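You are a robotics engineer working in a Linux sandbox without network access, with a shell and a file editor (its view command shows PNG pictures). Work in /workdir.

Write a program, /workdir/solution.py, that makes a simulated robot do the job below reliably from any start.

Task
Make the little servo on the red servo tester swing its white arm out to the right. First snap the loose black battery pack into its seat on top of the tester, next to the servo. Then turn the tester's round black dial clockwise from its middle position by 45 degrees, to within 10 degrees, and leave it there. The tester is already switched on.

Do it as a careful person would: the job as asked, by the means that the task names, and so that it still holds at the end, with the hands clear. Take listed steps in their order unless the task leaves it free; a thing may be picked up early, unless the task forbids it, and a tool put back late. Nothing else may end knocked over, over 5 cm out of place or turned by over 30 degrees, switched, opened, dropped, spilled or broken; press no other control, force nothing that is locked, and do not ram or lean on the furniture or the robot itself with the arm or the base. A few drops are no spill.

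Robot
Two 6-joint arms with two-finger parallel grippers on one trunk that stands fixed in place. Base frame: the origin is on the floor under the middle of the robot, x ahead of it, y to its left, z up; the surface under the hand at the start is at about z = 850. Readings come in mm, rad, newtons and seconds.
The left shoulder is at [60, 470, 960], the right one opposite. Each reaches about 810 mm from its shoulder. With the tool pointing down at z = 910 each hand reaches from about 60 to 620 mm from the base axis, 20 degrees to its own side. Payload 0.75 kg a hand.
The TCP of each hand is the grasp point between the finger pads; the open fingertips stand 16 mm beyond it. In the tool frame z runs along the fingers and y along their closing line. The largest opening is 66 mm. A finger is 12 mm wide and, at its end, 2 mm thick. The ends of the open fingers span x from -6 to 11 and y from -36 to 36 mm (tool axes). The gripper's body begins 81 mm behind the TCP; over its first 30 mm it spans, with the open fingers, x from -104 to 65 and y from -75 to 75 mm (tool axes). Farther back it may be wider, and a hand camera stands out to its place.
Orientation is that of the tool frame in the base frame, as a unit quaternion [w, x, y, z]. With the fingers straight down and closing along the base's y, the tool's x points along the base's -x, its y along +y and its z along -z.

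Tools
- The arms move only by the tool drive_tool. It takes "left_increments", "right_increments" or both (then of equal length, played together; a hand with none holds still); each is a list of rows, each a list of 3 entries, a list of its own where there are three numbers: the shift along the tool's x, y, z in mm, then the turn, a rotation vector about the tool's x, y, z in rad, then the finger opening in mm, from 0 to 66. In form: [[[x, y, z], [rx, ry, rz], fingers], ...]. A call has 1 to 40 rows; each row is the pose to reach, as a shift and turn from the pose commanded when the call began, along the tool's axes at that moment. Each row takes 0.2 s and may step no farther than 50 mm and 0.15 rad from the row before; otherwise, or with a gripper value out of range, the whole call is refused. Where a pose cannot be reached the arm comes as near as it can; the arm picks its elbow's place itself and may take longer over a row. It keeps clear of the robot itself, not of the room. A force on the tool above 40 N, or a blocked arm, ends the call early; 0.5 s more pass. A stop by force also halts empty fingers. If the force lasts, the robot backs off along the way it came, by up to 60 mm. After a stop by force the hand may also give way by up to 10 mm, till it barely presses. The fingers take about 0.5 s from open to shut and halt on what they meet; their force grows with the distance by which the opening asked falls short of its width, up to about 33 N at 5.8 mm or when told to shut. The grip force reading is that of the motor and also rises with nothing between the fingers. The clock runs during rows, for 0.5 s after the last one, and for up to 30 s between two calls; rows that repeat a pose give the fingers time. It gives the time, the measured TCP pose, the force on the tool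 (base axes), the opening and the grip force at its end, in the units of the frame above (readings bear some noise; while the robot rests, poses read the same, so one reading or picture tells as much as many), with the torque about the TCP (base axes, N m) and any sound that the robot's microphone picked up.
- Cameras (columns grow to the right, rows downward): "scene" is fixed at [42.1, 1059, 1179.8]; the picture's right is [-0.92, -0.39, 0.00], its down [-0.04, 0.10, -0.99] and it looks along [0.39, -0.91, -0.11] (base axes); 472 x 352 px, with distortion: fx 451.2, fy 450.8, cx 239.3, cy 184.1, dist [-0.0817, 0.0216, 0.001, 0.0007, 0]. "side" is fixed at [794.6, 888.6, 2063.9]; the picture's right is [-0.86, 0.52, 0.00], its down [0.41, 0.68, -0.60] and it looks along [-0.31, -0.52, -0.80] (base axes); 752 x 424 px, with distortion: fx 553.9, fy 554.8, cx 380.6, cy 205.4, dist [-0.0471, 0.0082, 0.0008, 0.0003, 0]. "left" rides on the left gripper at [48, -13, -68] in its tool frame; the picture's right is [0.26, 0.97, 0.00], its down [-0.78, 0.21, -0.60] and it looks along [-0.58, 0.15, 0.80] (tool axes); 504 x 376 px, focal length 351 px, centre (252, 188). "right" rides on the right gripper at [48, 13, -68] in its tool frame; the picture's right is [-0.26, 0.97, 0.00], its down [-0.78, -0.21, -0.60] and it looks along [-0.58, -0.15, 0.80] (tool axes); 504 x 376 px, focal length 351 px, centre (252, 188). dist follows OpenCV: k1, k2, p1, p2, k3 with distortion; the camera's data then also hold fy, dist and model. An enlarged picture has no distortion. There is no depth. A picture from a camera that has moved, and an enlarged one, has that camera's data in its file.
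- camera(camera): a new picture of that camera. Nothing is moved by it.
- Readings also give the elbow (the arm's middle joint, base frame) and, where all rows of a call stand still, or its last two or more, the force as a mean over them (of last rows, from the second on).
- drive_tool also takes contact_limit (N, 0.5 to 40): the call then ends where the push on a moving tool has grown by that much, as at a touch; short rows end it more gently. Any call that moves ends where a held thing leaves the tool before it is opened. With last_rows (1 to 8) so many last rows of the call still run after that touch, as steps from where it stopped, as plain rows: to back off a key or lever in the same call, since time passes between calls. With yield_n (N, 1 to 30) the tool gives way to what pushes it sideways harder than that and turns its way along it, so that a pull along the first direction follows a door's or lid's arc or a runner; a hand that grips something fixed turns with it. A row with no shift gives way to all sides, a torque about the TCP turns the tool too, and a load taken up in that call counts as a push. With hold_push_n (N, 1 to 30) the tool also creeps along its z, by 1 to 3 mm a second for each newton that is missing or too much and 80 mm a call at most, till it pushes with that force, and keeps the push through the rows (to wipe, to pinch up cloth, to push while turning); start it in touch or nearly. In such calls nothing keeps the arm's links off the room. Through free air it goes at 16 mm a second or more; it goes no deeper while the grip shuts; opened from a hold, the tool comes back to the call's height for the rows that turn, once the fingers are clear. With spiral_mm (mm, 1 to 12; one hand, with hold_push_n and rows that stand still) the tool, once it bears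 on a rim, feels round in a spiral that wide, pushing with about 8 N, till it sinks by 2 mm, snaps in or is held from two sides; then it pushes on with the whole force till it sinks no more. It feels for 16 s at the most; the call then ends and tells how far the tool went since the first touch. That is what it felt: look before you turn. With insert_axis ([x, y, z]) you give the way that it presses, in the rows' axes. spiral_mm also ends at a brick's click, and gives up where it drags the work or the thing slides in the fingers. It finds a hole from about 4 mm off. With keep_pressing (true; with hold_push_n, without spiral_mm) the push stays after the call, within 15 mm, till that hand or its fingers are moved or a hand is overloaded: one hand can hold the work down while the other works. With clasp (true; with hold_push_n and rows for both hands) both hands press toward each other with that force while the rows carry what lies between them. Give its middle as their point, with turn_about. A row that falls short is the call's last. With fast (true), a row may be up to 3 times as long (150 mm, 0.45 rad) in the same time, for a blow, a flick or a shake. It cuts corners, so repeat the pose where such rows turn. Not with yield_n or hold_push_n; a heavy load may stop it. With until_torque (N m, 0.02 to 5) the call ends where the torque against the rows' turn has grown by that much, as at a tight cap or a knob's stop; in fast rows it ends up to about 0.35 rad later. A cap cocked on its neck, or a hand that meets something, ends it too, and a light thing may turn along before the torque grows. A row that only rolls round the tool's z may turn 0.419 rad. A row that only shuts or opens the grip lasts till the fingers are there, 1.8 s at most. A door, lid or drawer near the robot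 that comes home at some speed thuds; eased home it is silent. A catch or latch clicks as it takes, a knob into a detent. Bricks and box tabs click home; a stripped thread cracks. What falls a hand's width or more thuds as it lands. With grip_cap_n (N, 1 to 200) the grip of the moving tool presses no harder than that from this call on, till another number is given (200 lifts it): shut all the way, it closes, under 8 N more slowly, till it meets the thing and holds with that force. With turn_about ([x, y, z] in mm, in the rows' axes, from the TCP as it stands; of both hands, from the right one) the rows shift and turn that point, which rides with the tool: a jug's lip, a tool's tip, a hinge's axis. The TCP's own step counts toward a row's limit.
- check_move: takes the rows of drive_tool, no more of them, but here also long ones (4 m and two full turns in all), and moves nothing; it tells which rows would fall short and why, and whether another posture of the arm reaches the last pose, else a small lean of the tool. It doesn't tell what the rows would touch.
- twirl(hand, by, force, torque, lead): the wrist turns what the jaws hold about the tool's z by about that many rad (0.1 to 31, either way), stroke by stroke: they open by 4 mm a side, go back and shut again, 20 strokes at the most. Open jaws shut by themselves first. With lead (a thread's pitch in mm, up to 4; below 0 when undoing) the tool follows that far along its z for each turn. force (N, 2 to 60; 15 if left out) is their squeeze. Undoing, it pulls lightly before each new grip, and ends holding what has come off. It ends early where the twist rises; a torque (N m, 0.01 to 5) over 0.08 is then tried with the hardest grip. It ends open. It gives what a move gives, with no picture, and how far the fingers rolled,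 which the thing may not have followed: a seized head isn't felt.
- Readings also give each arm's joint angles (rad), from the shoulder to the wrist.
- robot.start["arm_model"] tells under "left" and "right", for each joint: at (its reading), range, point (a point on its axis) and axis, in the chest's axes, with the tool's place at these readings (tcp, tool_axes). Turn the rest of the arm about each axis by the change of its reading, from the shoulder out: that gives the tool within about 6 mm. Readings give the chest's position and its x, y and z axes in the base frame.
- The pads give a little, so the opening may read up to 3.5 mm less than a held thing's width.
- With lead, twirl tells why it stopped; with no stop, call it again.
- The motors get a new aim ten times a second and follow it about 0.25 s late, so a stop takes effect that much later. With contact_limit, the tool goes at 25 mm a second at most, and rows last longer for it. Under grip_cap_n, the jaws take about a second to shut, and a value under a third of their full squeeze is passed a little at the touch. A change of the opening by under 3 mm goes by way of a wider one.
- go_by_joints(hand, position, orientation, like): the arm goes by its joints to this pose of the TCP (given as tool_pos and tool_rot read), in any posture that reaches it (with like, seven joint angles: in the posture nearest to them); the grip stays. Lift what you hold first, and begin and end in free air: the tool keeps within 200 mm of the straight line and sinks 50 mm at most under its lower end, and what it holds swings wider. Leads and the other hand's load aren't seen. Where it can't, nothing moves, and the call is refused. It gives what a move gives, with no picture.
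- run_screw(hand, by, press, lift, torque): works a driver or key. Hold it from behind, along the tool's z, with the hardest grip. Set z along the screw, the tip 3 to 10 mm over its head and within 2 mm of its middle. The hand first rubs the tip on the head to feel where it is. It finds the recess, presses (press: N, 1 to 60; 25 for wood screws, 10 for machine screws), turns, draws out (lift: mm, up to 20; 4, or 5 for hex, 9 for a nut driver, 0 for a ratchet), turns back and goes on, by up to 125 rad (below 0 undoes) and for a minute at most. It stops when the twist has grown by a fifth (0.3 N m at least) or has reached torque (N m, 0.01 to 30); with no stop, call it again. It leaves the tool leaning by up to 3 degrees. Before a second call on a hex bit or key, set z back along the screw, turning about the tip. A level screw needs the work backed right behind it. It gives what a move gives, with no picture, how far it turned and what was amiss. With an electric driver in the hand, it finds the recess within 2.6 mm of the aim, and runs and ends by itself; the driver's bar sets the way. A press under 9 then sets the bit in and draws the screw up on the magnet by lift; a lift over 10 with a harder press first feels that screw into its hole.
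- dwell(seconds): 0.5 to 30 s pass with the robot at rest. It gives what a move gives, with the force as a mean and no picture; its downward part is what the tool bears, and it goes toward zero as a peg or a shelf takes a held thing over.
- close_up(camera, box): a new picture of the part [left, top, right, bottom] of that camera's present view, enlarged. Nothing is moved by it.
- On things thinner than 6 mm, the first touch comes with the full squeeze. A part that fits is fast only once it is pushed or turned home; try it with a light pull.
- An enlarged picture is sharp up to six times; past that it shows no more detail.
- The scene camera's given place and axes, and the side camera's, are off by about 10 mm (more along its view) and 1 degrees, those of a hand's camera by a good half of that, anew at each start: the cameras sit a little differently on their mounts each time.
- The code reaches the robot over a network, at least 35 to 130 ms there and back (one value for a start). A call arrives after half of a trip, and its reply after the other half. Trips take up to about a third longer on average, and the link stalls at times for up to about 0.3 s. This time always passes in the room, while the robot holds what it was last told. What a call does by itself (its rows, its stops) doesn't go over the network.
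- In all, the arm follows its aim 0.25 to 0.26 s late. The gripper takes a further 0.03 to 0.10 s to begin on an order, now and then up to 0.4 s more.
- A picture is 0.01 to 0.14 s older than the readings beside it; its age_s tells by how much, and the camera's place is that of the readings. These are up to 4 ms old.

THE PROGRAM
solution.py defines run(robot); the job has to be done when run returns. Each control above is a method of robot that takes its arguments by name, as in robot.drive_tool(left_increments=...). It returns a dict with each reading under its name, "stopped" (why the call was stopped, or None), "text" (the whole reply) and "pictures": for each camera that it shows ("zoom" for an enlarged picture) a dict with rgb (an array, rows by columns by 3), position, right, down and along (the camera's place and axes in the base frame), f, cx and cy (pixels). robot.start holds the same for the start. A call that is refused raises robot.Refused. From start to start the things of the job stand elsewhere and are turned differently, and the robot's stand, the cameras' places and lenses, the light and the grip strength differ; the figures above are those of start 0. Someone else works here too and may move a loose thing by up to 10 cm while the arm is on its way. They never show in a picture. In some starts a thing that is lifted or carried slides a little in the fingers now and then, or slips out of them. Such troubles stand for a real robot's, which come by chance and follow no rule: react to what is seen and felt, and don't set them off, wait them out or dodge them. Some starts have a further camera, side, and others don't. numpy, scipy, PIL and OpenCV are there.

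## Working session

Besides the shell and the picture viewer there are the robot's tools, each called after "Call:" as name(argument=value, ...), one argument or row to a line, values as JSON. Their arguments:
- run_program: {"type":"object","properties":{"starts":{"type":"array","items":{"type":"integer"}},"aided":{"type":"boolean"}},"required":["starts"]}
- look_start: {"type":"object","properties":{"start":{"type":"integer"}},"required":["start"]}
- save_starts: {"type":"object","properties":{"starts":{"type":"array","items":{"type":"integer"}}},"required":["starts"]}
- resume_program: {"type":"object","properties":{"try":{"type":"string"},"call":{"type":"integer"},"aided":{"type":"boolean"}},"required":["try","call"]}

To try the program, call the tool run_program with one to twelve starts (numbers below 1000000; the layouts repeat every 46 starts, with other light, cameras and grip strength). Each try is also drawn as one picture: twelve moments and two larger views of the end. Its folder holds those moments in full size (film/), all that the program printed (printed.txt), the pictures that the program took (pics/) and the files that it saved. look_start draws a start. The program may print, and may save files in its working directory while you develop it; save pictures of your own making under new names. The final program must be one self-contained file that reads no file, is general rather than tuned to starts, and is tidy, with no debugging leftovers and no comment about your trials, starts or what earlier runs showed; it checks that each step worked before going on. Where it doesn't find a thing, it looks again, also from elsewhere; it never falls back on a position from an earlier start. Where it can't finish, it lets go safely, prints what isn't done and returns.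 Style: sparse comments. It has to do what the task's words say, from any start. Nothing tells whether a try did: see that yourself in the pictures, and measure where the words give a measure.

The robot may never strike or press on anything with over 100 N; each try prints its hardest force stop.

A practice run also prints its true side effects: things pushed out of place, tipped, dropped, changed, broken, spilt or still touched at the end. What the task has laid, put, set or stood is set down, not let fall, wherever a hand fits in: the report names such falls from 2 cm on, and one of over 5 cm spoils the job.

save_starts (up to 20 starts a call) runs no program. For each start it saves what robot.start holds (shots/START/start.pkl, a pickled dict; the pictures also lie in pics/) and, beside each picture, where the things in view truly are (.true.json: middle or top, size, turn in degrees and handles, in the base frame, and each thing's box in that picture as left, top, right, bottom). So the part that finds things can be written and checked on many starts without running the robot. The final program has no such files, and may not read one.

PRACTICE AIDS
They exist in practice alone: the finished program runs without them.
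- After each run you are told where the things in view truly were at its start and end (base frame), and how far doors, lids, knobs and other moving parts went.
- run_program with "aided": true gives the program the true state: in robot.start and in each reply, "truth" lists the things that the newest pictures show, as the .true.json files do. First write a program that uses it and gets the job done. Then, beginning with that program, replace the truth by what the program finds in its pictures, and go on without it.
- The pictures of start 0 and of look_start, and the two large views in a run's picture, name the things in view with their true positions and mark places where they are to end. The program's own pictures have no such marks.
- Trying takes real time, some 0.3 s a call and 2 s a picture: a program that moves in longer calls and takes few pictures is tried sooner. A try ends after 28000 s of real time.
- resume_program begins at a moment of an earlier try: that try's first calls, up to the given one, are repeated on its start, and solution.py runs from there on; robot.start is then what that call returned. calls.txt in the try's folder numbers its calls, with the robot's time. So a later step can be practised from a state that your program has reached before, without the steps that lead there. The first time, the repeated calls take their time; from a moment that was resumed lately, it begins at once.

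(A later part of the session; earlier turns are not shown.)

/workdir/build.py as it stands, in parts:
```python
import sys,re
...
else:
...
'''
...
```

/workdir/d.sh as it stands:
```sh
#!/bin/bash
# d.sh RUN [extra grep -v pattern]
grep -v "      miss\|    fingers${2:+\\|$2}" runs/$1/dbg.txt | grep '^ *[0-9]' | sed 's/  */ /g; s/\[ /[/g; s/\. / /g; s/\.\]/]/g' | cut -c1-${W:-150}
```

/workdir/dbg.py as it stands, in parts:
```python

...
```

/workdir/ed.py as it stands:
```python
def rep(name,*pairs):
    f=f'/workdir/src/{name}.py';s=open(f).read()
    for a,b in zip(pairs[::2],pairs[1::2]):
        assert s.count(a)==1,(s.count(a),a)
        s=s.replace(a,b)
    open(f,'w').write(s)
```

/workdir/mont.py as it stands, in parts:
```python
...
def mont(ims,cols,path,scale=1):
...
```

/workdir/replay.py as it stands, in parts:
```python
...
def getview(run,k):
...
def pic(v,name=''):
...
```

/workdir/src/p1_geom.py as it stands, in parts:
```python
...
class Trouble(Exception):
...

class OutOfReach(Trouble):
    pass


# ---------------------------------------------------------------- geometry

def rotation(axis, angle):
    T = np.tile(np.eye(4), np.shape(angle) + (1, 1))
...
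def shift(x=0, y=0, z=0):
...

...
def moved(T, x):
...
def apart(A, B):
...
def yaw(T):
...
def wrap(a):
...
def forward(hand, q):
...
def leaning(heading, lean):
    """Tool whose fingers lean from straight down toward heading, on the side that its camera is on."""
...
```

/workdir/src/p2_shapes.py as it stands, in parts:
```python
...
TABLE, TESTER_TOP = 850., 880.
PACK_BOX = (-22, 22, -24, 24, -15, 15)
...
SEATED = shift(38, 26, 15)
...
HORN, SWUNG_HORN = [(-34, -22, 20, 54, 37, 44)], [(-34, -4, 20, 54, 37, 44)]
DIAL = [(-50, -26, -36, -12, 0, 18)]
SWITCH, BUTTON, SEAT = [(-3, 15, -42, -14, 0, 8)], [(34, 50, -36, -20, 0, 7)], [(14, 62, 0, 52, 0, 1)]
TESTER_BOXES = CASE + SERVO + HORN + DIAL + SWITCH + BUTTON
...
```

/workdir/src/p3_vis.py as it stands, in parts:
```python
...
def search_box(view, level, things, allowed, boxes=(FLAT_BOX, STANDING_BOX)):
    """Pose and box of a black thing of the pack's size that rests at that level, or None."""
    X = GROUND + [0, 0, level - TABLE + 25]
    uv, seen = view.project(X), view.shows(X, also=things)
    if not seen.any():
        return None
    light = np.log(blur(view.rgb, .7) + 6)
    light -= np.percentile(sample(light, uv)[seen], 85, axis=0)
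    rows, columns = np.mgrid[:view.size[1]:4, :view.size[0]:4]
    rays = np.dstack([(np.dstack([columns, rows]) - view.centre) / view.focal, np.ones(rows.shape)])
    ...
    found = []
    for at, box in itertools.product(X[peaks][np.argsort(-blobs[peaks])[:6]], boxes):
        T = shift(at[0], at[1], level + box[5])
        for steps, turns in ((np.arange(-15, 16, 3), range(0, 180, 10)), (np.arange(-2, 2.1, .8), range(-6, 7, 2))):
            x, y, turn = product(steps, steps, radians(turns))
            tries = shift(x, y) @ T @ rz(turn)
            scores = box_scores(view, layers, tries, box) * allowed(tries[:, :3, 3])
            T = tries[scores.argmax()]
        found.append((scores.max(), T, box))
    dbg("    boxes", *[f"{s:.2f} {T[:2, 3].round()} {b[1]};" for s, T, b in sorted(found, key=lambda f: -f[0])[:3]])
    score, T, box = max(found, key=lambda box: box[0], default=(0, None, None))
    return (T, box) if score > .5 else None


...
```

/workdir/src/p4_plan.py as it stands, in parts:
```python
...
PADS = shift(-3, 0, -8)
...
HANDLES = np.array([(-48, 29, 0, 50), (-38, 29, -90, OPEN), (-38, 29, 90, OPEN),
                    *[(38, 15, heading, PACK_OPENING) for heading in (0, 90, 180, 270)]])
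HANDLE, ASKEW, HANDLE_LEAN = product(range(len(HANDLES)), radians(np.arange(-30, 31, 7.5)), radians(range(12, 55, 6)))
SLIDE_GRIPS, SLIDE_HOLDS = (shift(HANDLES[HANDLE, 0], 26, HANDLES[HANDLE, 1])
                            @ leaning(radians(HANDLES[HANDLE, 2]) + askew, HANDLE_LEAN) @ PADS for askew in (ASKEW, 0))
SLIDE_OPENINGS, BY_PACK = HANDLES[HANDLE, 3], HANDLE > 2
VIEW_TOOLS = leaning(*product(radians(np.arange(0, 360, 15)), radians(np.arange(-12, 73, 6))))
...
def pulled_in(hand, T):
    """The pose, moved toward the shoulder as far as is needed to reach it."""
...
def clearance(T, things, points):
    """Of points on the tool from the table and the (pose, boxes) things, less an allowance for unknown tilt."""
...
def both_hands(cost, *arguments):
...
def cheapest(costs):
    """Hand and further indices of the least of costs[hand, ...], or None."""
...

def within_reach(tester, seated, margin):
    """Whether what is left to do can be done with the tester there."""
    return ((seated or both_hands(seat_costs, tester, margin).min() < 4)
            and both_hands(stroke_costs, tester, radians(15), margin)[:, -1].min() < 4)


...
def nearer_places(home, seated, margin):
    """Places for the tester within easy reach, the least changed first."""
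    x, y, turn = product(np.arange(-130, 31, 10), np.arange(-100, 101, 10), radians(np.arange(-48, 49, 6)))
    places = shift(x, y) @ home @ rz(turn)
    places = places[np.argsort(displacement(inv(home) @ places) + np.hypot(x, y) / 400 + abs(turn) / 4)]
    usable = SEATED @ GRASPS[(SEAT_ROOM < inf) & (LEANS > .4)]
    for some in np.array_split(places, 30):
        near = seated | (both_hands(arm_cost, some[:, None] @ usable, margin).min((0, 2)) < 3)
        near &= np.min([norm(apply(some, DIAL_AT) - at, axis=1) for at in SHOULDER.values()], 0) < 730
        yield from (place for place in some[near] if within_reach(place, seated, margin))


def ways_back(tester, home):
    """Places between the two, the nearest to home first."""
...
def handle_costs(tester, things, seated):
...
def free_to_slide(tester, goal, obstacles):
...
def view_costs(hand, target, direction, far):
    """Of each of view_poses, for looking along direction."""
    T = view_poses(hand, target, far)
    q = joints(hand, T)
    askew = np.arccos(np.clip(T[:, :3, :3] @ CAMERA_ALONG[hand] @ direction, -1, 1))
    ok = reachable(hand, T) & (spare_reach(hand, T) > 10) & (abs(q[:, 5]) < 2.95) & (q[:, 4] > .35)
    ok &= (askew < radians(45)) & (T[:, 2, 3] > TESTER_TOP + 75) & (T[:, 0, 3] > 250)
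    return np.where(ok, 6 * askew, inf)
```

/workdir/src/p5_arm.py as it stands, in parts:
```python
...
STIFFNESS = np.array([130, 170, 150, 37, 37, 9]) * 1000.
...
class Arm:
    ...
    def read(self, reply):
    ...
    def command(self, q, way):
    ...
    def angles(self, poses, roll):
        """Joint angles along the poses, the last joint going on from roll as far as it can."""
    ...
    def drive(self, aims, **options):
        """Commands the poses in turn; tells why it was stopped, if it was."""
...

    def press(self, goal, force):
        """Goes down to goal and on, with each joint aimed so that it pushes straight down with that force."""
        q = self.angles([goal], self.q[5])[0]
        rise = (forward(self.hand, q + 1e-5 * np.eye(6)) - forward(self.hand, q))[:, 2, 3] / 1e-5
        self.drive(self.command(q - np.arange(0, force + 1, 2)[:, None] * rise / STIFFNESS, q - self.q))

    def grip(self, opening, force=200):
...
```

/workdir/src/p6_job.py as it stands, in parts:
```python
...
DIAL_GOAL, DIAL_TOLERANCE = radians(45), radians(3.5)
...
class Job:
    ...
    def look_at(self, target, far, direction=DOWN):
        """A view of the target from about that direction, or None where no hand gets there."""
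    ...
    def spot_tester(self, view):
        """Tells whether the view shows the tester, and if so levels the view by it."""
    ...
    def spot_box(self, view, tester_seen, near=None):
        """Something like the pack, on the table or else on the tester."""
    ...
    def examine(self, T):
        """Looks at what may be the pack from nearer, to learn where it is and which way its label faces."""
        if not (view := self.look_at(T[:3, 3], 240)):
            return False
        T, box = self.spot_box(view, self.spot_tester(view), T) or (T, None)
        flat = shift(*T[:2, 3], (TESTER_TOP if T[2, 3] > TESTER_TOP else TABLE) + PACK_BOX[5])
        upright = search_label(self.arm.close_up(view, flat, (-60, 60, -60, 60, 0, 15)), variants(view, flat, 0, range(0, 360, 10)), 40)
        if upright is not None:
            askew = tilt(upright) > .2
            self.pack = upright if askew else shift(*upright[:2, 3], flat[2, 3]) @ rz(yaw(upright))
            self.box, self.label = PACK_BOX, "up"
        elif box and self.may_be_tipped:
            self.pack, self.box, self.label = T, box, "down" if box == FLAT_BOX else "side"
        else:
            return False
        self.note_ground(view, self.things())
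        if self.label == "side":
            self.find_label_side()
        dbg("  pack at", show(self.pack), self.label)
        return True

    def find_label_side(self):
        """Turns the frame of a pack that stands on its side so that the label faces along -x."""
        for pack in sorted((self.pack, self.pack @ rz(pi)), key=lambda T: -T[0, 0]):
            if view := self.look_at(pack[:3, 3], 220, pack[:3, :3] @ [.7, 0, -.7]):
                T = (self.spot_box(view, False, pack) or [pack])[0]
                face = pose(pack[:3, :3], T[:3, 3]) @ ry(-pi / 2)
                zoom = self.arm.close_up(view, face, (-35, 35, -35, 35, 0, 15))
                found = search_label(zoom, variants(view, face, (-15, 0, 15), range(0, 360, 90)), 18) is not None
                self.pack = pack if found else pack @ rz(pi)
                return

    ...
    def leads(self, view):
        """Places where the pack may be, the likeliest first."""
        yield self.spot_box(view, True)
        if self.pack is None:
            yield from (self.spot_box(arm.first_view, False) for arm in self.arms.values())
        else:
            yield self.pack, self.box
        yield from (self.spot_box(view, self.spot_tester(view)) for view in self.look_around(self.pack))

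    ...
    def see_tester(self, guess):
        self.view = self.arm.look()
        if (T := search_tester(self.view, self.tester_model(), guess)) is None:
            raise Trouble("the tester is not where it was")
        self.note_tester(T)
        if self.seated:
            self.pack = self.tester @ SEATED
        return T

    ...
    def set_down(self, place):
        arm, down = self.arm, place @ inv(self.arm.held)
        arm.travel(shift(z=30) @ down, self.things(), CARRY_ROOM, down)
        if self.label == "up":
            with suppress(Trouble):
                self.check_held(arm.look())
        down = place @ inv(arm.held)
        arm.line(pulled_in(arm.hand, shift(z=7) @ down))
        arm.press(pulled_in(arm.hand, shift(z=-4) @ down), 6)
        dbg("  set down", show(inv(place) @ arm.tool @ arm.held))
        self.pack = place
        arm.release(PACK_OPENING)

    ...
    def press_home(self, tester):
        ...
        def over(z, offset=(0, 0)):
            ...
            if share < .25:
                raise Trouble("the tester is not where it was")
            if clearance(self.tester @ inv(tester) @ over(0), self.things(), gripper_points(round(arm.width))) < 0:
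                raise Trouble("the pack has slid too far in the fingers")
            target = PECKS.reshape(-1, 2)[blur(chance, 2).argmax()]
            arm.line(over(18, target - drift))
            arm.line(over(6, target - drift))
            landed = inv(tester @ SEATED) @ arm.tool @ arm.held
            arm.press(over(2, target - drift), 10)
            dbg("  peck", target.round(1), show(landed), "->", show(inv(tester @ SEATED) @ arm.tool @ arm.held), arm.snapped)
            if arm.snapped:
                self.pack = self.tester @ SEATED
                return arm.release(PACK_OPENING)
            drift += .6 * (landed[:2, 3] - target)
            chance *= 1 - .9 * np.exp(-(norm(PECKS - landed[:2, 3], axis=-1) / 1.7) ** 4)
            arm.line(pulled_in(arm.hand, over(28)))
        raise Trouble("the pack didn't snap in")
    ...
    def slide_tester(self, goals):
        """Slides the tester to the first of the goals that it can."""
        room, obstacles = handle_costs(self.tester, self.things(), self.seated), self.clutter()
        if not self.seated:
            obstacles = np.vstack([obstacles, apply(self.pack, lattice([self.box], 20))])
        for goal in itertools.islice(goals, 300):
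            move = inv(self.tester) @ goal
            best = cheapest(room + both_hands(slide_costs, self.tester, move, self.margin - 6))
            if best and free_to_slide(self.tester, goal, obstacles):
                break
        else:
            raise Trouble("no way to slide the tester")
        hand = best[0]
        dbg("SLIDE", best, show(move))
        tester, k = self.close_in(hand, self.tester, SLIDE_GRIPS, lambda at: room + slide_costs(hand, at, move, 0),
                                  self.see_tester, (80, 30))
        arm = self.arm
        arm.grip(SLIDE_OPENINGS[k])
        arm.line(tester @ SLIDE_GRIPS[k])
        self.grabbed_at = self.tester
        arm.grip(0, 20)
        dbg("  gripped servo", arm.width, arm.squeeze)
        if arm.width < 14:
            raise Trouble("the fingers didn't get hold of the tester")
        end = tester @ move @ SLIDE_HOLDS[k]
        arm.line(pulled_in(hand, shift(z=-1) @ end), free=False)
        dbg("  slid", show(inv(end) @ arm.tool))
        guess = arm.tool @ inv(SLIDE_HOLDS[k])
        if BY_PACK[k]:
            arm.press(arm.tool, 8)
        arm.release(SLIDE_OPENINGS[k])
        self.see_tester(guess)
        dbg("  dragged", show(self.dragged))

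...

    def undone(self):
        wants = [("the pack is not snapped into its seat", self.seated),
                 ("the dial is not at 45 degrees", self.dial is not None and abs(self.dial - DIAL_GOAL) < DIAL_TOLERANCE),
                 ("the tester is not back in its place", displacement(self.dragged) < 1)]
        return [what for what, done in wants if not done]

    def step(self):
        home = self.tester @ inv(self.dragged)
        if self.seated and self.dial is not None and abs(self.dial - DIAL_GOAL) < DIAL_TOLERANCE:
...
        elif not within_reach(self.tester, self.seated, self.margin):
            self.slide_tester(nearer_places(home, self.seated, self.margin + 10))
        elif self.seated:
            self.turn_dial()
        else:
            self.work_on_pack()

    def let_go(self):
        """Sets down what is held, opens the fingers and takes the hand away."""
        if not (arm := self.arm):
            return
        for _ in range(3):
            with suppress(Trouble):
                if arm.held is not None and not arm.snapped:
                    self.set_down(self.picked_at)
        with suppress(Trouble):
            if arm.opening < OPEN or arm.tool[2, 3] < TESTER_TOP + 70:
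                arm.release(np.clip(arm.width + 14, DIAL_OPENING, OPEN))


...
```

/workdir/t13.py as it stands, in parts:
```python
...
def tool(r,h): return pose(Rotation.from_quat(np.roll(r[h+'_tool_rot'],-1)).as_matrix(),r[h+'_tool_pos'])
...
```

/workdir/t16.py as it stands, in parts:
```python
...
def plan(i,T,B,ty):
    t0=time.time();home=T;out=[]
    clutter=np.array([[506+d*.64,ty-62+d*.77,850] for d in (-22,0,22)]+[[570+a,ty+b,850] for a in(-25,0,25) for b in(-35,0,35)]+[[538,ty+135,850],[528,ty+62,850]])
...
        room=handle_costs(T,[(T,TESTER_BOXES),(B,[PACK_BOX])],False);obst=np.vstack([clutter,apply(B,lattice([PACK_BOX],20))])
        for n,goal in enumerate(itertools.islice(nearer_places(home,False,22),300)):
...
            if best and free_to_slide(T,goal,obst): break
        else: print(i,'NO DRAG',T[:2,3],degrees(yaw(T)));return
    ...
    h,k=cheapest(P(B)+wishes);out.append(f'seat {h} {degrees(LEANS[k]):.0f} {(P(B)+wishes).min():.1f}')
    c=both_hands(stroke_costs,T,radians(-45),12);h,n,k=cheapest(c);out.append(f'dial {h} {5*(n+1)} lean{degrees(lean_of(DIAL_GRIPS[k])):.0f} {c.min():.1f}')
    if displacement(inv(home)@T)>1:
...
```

```bash
cd /workdir; cat > k.sh <<'EOF'
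#!/bin/bash
# key lines of runs
for r in "$@"; do echo "== $r"; ./d.sh $r | grep "TROUBLE\|SLIDE\|MOVE\|SEAT\|DIAL\|peck\|gripped\|turned\|dragged\|slid\|set down\|stopped\|held moved.*[0-9][0-9]\.\|past the pack.* 0\.[0-3][0-9]* [0-9]*$" | sed "s/# drive_tool \[//; s/: the force on the tool passed.*//; s/^ *\([0-9]*\) [0-9.]* /\1 /; s/ r\[[^]]*\]$//" | cut -c1-110 | tr '\n' '|'; echo; done
EOF
chmod +x k.sh; ./k.sh 018_start4 018_start10 018_start20 018_start14
```

```text
== 018_start4
9 SLIDE ('left', 174) [-22.2 -38.8 0 ]|18 gripped servo 55.2 19.5|19 slid [2.5 -0.8 -0.2]|23 dragged [-15.9 -36.1 0 ]|28 MOVE PACK right 18 [380 -120 865] r[-0 -0 -120] False|37 gripped 43.6 24.8 off [0.4 2.1 0.3]|43 set down [-0.9 -0 -0.5]|54 SEAT ('left', 21) 1.8|68 gripped 43.6 24.7 off [0.6 1 0.4]|73 'stopped in row 5 (left hand)|76 peck [0 0] [1.2 0.4 3.7] r[-0.2 0 -0.2] -> [-0.8 -3 -0.2] r[-0.8 -0.5 1.1] True|84 DIAL ('left', 8, 334) -45|92 gripped dial 23.2 11.4 off [-1.9 0.2 3.4]|93 turned -45 -> 45.3|
== 018_start10
9 TROUBLE no way to slide the tester|16 MOVE PACK right 29 [420 -40 865] r[0 0 150] False|25 gripped 47.4 32.8 off [-0.8 2.7 0.7]|32 set down [-0.2 -0.4 -1.1]|43 SEAT ('left', 29) 0.9|57 gripped 47.5 33.2 off [0.3 -1.9 -1 ]|64 peck [0 0] [-0.1 -0.3 4.7] r[-0.1 -0.4 0.1] -> [4.6 0.1 -0.6] r[-0.1 -0.7 0.1] True|72 DIAL ('left', 2, 395) -45|81 gripped dial 23.3 9.7 off [0.6 -0.7 0.3]|82 turned -28 -> 27.4|87 'stopped in row 3 (left hand)|88 'stopped in row 4 (left hand)|92 DIAL ('left', 2, 395) -17|100 gripped dial 23.4 9.7 off [-1.1 0.6 3.5]|101 turned -17 -> 45.2|
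== 018_start20
9 SLIDE ('right', 91) [6.7 49.5 0 ]|16 gripped servo 57.2 20.1|17 slid [0.7 1.6 1.4]|21 dragged [14.3 56.1 0 ]|26 SEAT ('right', 38) 1.6|40 gripped 43.1 33.0 off [-0.1 0 1.6]|42 held moved [0.1 -0.9 -13.7]|48 peck [0 0] [-1.8 1.6 2.5] r[0.4 0.1 0.1] -> [-0.4 0.1 -0.9] r[-0.1 0.1 -0.1] True|56 DIAL ('right', 2, 643) -45|64 gripped dial 23.3 9.5 off [2.4 -0.2 1.6]|65 turned -18 -> 17.1|73 DIAL ('right', 2, 643) -28|81 gripped dial 22.9 9.4 off [3.2 -0.6 1 ]|82 turned -18 -> 34.7|90 DIAL ('right', 1, 643) -8|98 gripped dial 23.5 10.2 off [1.6 -0.2 1 ]|99 turned -7 -> 45.3|107 SLIDE ('left', 415) [-0.7 -57.9 0 ]|117 gripped servo 52.6 17.5|118 slid [2.1 12 -1.4]|124 dragged [1.7 19.1 0 ]|
== 018_start14
16 SLIDE ('right', 215) [12.4 -6.8 0 ]|23 gripped servo 55.4 19.2|24 slid [1.4 5 2.4]|28 TROUBLE the tester is not where it was|33 SEAT ('right', 30) 0.4|48 gripped 47.2 33.0 off [-1.2 1.7 1.6]|55 peck [0 0] [1.1 -0.1 4.4] r[-0 -0.6 0.2] -> [4 -1.4 2.2] r[0 -0.2 0.5] False|60 peck [-1.2 0 ] [-0.7 -0.3 4.1] r[-0.2 0.1 0.3] -> [-0.5 1.3 -1.1] r[0.4 -0.6 -0 ] True|68 DIAL ('right', 4, 383) -45|77 gripped dial 23.7 10.6 off [0.6 1.2 0.7]|78 turned -28 -> 27.3|86 DIAL ('right', 3, 383) -19|94 gripped dial 22.8 9.8 off [0.3 1.3 0.6]|95 turned -19 -> 44.8|
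```

```bash
cd /workdir; ./d.sh 018_start14 | awk '$1<=33' | grep -v "label"; ./d.sh 018_start10 | awk '$1<=9'; ./d.sh 018_start20 | awk '$1>=107 && $1<=126'| grep -v label; python3 - <<'EOF'
exec(open('/workdir/replay.py').read())
ims=[pic(getview('018_start14',k)[0],str(k)) for k in (6,20,28)]+[pic(getview('018_start20',k)[0],'20:'+str(k)) for k in (104,114,124)]
mont(ims,3,'v/a.png',.9)
EOF
```

```text
 6 21.3 tester [636.9 -87.8 879.4] r[0.8 0.2 -106.4] 0.79 276 [0.78, 0.23, 0.1, 0.1, 0.07]
 6 21.3 tester at [634.8 -90.3 880 ] r[0 0 -106.4]
 6 21.3 boxes 0.12 [455 -215] 15; -0.15 [455 -217] 23; -0.18 [644 239] 15;
 6 21.3 boxes -0.00 [627 -75] 23; -0.00 [627 -74] 15; -0.00 [635 -121] 23;
 6 21.3 boxes 0.62 [586 242] 23; 0.55 [577 237] 15; 0.29 [695 319] 23;
 10 40.8 boxes 0.20 [555 248] 15; -0.00 [531 271] 23; -0.00 [531 271] 15;
 11 40.8 boxes 0.89 [446 -249] 23; 0.85 [443 -242] 15; -0.00 [774 -145] 23;
 15 57.5 boxes 0.95 [454 -248] 23; 0.65 [446 -247] 15;
 16 57.5 pack at [451.8 -251.2 865 ] r[-0 -0 -90.1] up
 16 57.5 SLIDE ('right', 215) [12.4 -6.8 0 ] r[0 -0 12]
 18 64.8 tester [635.5 -91.5 879.1] r[0.6 1 -106.2] 0.82 202 [0.82, 0.82, 0.82, 0.82]
 18 64.8 close right 80 215 6.4 jump [0.9 1 -0.9] r[-0.4 1 0.2] q [0.71 0.79 0.86 -0.61 0.7 -2.36]
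 20 67.7 tester [635.1 -92.6 879.1] r[0.7 1 -106.2] 0.72 109 [0.73, 0.74, 0.73, 0.73]
 20 67.7 close right 30 215 6.2 jump [1.2 -0.1 0.1] r[0 0 0] q [0.69 0.89 0.84 -0.64 0.61 -2.3 ]
 23 73.3 gripped servo 55.4 19.2
 24 75.8 slid [1.4 5 2.4] r[-0.6 -0.1 0.5]
 28 80.6 tester [627.7 -83.8 876.6] r[1.4 1.9 -105.7] 0.17 40 [0.08, 0.14, 0.12, 0.15]
 28 80.6 TROUBLE the tester is not where it was
 28 80.6 None
 30 84.7 tester [613.8 -81.7 880.5] r[0.7 0.5 -126.1] 0.83 313 [0.83, 0.16, 0.1, 0.19, 0.11]
 30 84.7 tester at [612.5 -84.4 880 ] r[0 -0 -126.1]
 30 84.7 boxes 0.58 [473 -217] 15; 0.50 [453 -235] 23; -0.00 [769 -134] 23;
 32 90.5 tester [613.4 -86 884.5] r[0.8 -0.1 -126.4] 0.84 132 [0.08, 0.05, 0.84, 0.08, 0.22]
 32 90.5 tester at [611.9 -86.5 880 ] r[-0 -0 -126.4]
 32 90.5 boxes 0.88 [451 -244] 23; 0.66 [451 -241] 15;
 33 90.5 pack at [451.6 -246.6 865 ] r[0 0 -89.9] up
 33 90.5 SEAT ('right', 30) 0.4
 6 21.3 tester [638.4 120.1 865.2] r[0.1 2.7 153.9] 0.78 266 [0.78, 0.13, 0.15, 0.14, 0.1]
 6 21.3 tester at [640.9 129.1 880 ] r[0 -0 154]
 6 21.3 boxes 0.87 [501 -55] 23; 0.76 [504 -55] 15; -0.00 [566 96] 23;
 8 26.5 tester [581.4 18.6 937.7] r[-1 3.7 -18.5] 0.09 8 [0.03, 0.05, 0.07, 0.11, 0.09]
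 8 26.5 boxes 0.81 [502 -63] 15; 0.79 [501 -64] 23;
 9 26.5 label [502.6 -61.4 857.6] r[-1.3 4.2 -89.7] 0.97 0.79
 9 26.5 pack at [502.6 -61.4 865 ] r[0 0 -89.8] up
 9 26.5 TROUBLE no way to slide the tester
 9 26.5 None
107 202.2 mark 44.0 1.96
107 202.2 dial 45.7
107 202.2 SLIDE ('left', 415) [-0.7 -57.9 0 ] r[-0 0 13.6]
112 221.6 tester [568.9 -113.3 895.5] r[-3.3 3.1 121.7] 0.81 114 [0.4, 0.81, 0.81, 0.81]
112 221.6 close left 80 415 7.0 jump [-0.1 4 15.5] r[1 3.6 -0.7] q [0.92 0.73 1.03 -0.32 0.47 -2.76]
114 224.5 tester [570.9 -107.7 896.2] r[-2.8 4.1 122.2] 0.76 51 [0.78, 0.78, 0.29, 0.78]
114 224.5 close left 30 415 7.5 jump [3.6 -4.6 1 ] r[0.9 0.1 0.6] q [0.91 0.8 1.05 -0.36 0.33 -2.69]
117 229.8 gripped servo 52.6 17.5
118 232.6 slid [2.1 12 -1.4] r[-0.7 0.2 -0.4]
124 240.1 tester [607.9 -91.4 900 ] r[-4.7 3.4 128.7] 0.83 90 [0.83, 0.82, 0.24, 0.83]
124 240.1 dragged [1.7 19.1 0 ] r[-0 -0 -7.1]Traceback (most recent call last):
  File "<stdin>", line 2, in <module>
  File "<string>", line 11, in getview
KeyError: 'camera'
```

View /workdir/v/a.png

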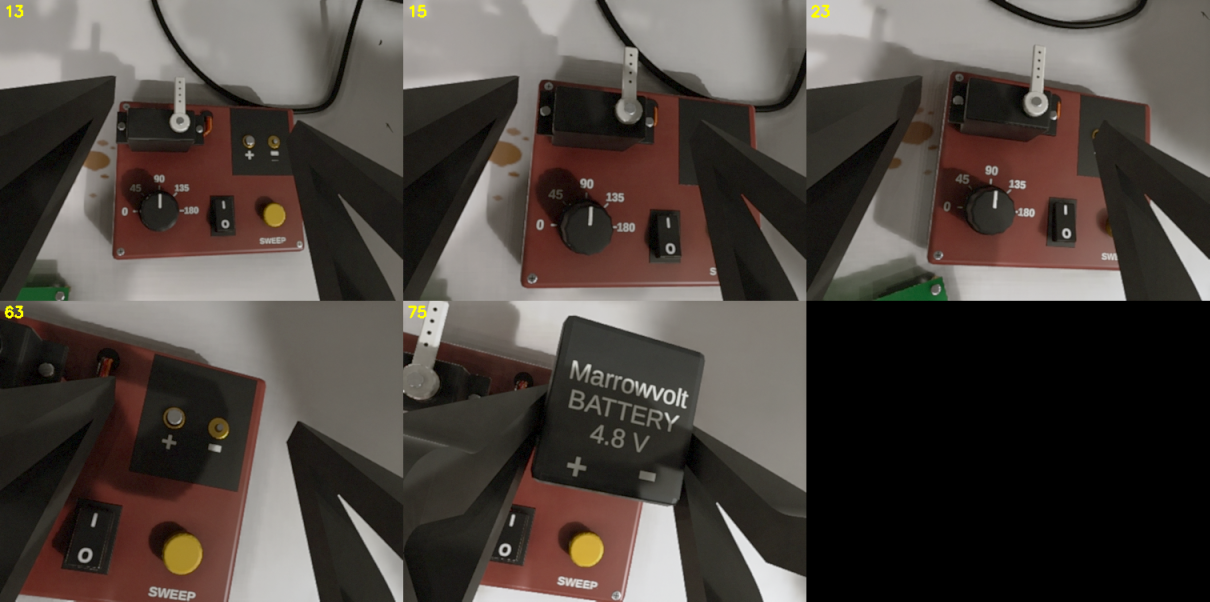

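```bash
cd /workdir; python3 - <<'EOF'
exec(open('/workdir/replay.py').read())
ims=[pic(getview('018_start14',k)[0],str(k)) for k in (6,20,28)]+[pic(getview('018_start20',k)[0],'20:'+str(k)) for k in (105,114,124)]
mont(ims,3,'v/a.png',.9)
EOF
```

```text
(no output)
```

View /workdir/v/a.png

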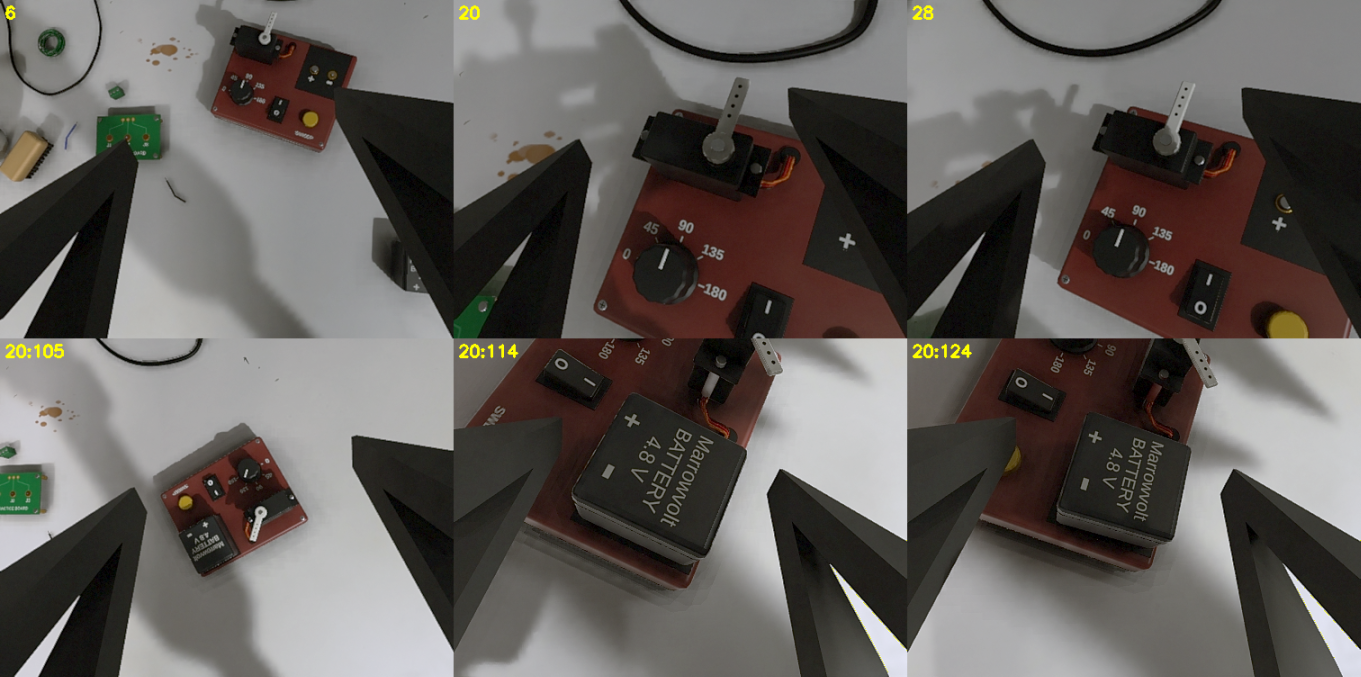

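```bash
cd /workdir; ./d.sh 018_start14 | grep "past the"; python3 - <<'EOF'
from ed import rep
rep('p4_plan',
'''SLIDE_GRIPS, SLIDE_HOLDS = (shift(HANDLES[HANDLE, 0], 26, HANDLES[HANDLE, 1])
                            @ leaning(radians(HANDLES[HANDLE, 2]) + askew, HANDLE_LEAN) @ PADS for askew in (ASKEW, 0))
''','''SLIDE_GRIPS = (shift(HANDLES[HANDLE, 0], 26, HANDLES[HANDLE, 1])
               @ leaning(radians(HANDLES[HANDLE, 2]) + ASKEW, HANDLE_LEAN) @ PADS)
''','tester @ move @ SLIDE_HOLDS','tester @ move @ SLIDE_GRIPS',
'(T[:, 2, 3] > TESTER_TOP + 75)','(T[:, 2, 3] > TABLE + 135)',
'''def within_reach(tester, seated, margin):
    """Whether what is left to do can be done with the tester there."""
    return ((seated or both_hands(seat_costs, tester, margin).min() < 4)
            and both_hands(stroke_costs, tester, radians(15), margin)[:, -1].min() < 4)
''','''def seat_in_reach(tester, margin):
    return both_hands(seat_costs, tester, margin).min() < 4


def dial_in_reach(tester, margin):
    return both_hands(stroke_costs, tester, radians(15), margin)[:, -1].min() < 4
''',
'''    """Places for the tester within easy reach, the least changed first."""''','''    """Places for the tester at which what is left to do is within reach, the least changed first."""''',
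'''        yield from (place for place in some[near] if within_reach(place, seated, margin))''',
'''        yield from (T for T in some[near] if (seated or seat_in_reach(T, margin)) and dial_in_reach(T, margin))''')
rep('p3_vis','''    """Pose and box of a black thing of the pack's size that rests at that level, or None."""''','''    """Pose, box and score of a black thing of the pack's size that rests at that level, or None."""''',
'''        found.append((scores.max(), T, box))
''','''        found.append((T, box, scores.max()))
''',
'''for s, T, b in sorted(found, key=lambda f: -f[0])[:3]])
    score, T, box = max(found, key=lambda box: box[0], default=(0, None, None))
    return (T, box) if score > .5 else None
''','''for T, b, s in sorted(found, key=lambda f: -f[2])[:3]])
    return max((box for box in found if box[2] > .5), key=lambda box: box[2], default=None)
''')
rep('p5_arm','''    def press(self, goal, force):
        """Goes down to goal and on, with each joint aimed so that it pushes straight down with that force."""
        q = self.angles([goal], self.q[5])[0]
        rise = (forward(self.hand, q + 1e-5 * np.eye(6)) - forward(self.hand, q))[:, 2, 3] / 1e-5
        self.drive(self.command(q - np.arange(0, force + 1, 2)[:, None] * rise / STIFFNESS, q - self.q))
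''','''    def press(self, depth, force):
        """Sinks by the shoulder alone; then each joint is aimed so that the hand pushes straight down."""
        rise = (forward(self.hand, self.q + 1e-5 * np.eye(6)) - forward(self.hand, self.q))[:, 2, 3] / 1e-5
        shoulder = np.eye(6)[1]
        q = self.q - shoulder * max(depth, 0) / rise[1]
        forces = np.r_[0, np.arange(0, force + 1, 2)]
        self.drive(self.command(q - forces[:, None] * rise / STIFFNESS, shoulder))
''')
s=open('src/p6_job.py').read()
s=s.replace('SLIDE_HOLDS','SLIDE_GRIPS');open('src/p6_job.py','w').write(s)
rep('p6_job',
'''T, box = self.spot_box(view, self.spot_tester(view), T) or (T, None)''','''T, box, _ = self.spot_box(view, self.spot_tester(view), T) or (T, None, 0)''',
'''        yield self.spot_box(view, True)
        if self.pack is None:
            yield from (self.spot_box(arm.first_view, False) for arm in self.arms.values())
        else:
            yield self.pack, self.box
''','''        leads = [self.spot_box(view, True)]
        if self.pack is None:
            leads += [self.spot_box(arm.first_view, False) for arm in self.arms.values()]
        else:
            leads += [(self.pack, self.box, .6)]
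        yield from sorted(filter(None, leads), key=lambda lead: -lead[2])
''',
'self.look_at(pack[:3, 3], 220, ','self.look_at(pack[:3, 3], 270, ',
'''        arm.press(pulled_in(arm.hand, shift(z=-4) @ down), 6)
''','''        arm.press(arm.tool[2, 3] - down[2, 3] + 3, 6)
''',
'''arm.press(over(2, target - drift), 10)''','''arm.press(landed[2, 3] - 2, 10)''',
'''arm.press(arm.tool, 8)''','''arm.press(0, 8)''',
'''                raise Trouble("the tester is not where it was")
            if clearance(''','''                raise Trouble("the tester is not where it was")
            if share > .4 and apart(seen @ SEATED, tester @ SEATED)[0] > 2.5:
                tester = seen
            if clearance(''')
s=open('src/p6_job.py').read()
a=s.index('    def step(self)');b=s.index('    def let_go')
s=s[:a]+'''    def step(self):
        home = self.tester @ inv(self.dragged)
        if self.seated and self.dial_is_set():
            return self.slide_tester(ways_back(self.tester, home))
        in_reach, work = (dial_in_reach, self.turn_dial) if self.seated else (seat_in_reach, self.work_on_pack)
        if not in_reach(self.tester, self.margin):
            try:
                return self.slide_tester(nearer_places(home, self.seated, self.margin + 10))
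            except NoPlan:
                self.margin = 0
        work()

'''+s[b:]
open('src/p6_job.py','w').write(s)
rep('p6_job','''raise Trouble("no way to slide the tester")''','''raise NoPlan("no way to slide the tester")''',
'''    def undone(self):
''','''    def dial_is_set(self):
        return self.dial is not None and abs(self.dial - DIAL_GOAL) < DIAL_TOLERANCE

    def undone(self):
''','''self.dial is not None and abs(self.dial - DIAL_GOAL) < DIAL_TOLERANCE),''','''self.dial_is_set()),''',
'self.margin - 6))','self.margin / 2))')
rep('p1_geom','''class OutOfReach(Trouble):
    pass
''','''class OutOfReach(Trouble):
    pass


class NoPlan(Trouble):
    pass
''')
s=open('t16.py').read()
s=s.replace("if not within_reach(T,False,12):","if not seat_in_reach(T,12):")
s=s.replace("    c=both_hands(stroke_costs,T,radians(-45),12)","""    if not dial_in_reach(T,12):
        room=handle_costs(T,[(T,TESTER_BOXES+SWUNG_HORN),(T@SEATED,[PACK_BOX])],True)
        for n,goal in enumerate(itertools.islice(nearer_places(home,True,22),300)):
            best=cheapest(room+both_hands(slide_costs,T,inv(T)@goal,6))
            if best and free_to_slide(T,goal,clutter): break
        else: print(i,'NO DRAG2',T[:2,3],degrees(yaw(T)));return
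        k=best[1];out.append(f'DRAG2 {best[0]} side{HANDLE[k]} askew{degrees(ASKEW[k]):.0f} lean{degrees(HANDLE_LEAN[k]):.0f} n{n} {(goal-T)[:2,3]} {degrees(wrap(yaw(goal)-yaw(T))):.0f}');T=goal
    c=both_hands(stroke_costs,T,radians(-45),12)""")
open('t16.py','w').write(s)
EOF
python3 build.py; time python3 t16.py | grep -i "drag\|NO"
```

```text
 52 128.9 past the pack [-0.5 0 0 ] r[0 0 0.1] 0.64 42
 57 136.2 past the pack [-0.1 -0.2 0 ] r[-0 0 0] 0.54 37
0 drag left side0 askew0 lean30 n0 [-10.   0.] -12 | seat right 42 1.9 | dial right 45 lean36 1.0 0.7s
1 drag left side0 askew30 lean36 n0 [-40.  30.] 30 | seat left 36 3.1 | dial left 45 lean30 1.2 | BACK ('left', 0, 0.0) 1.2s
4 drag left side2 askew-7 lean48 n1 [-40.  30.] -24 | move right [460. -80.] -120 | seat left 42 1.4 | dial left 45 lean42 1.2 | BACK ('left', 2, 0.15) 1.9s
8 drag right side0 askew0 lean30 n0 [-20. -20.] 12 | seat right 36 2.1 | dial right 45 lean24 0.2 0.7s
12 drag right side0 askew7 lean30 n0 [-30. -20.] 6 | seat right 36 2.6 | dial right 45 lean36 1.0 0.6s
14 drag right side2 askew30 lean54 n0 [0. 0.] -6 | seat right 42 1.6 | dial right 30 lean48 4.2 0.7s
15 drag right side0 askew0 lean30 n0 [-30. -20.] -12 | seat right 36 2.5 | dial right 45 lean36 1.8 0.6s
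18 seat right 24 0.1 | DRAG2 right side5 askew0 lean24 n0 [-10.  10.] 6 | dial left 25 lean48 4.8 1.0s
20 move right [ 460. -160.] 30 | seat right 30 1.2 | DRAG2 left side5 askew-7 lean54 n0 [-50. -20.] -30 | dial right 30 lean24 4.1 | BACK ('left', 5, 0.0) 7.1s
21 drag left side0 askew0 lean42 n0 [-10. -20.] -12 | seat right 42 2.5 | dial right 40 lean48 2.9 0.6s
22 drag left side2 askew0 lean42 n0 [-20.  20.] -12 | move right [460. -80.] -120 | seat left 42 1.5 | dial left 45 lean30 0.4 1.3s
28 drag right side2 askew0 lean48 n0 [-30. -10.] -18 | seat right 42 2.0 | dial right 45 lean30 0.6 0.6s
32 drag left side0 askew0 lean24 n0 [-20.   0.] 6 | seat left 36 2.8 | dial left 45 lean30 0.5 0.6s
34 drag left side0 askew15 lean42 n0 [-30. -20.] -6 | seat right 42 2.5 | dial right 45 lean42 1.7 0.6s
35 move right [460.   0.] 0 | seat left 24 0.1 | DRAG2 left side5 askew0 lean54 n0 [-30.  20.] 24 | dial left 20 lean42 6.7 4.3s
real	0m33.826s
user	0m30.875s
sys	0m1.769s
```

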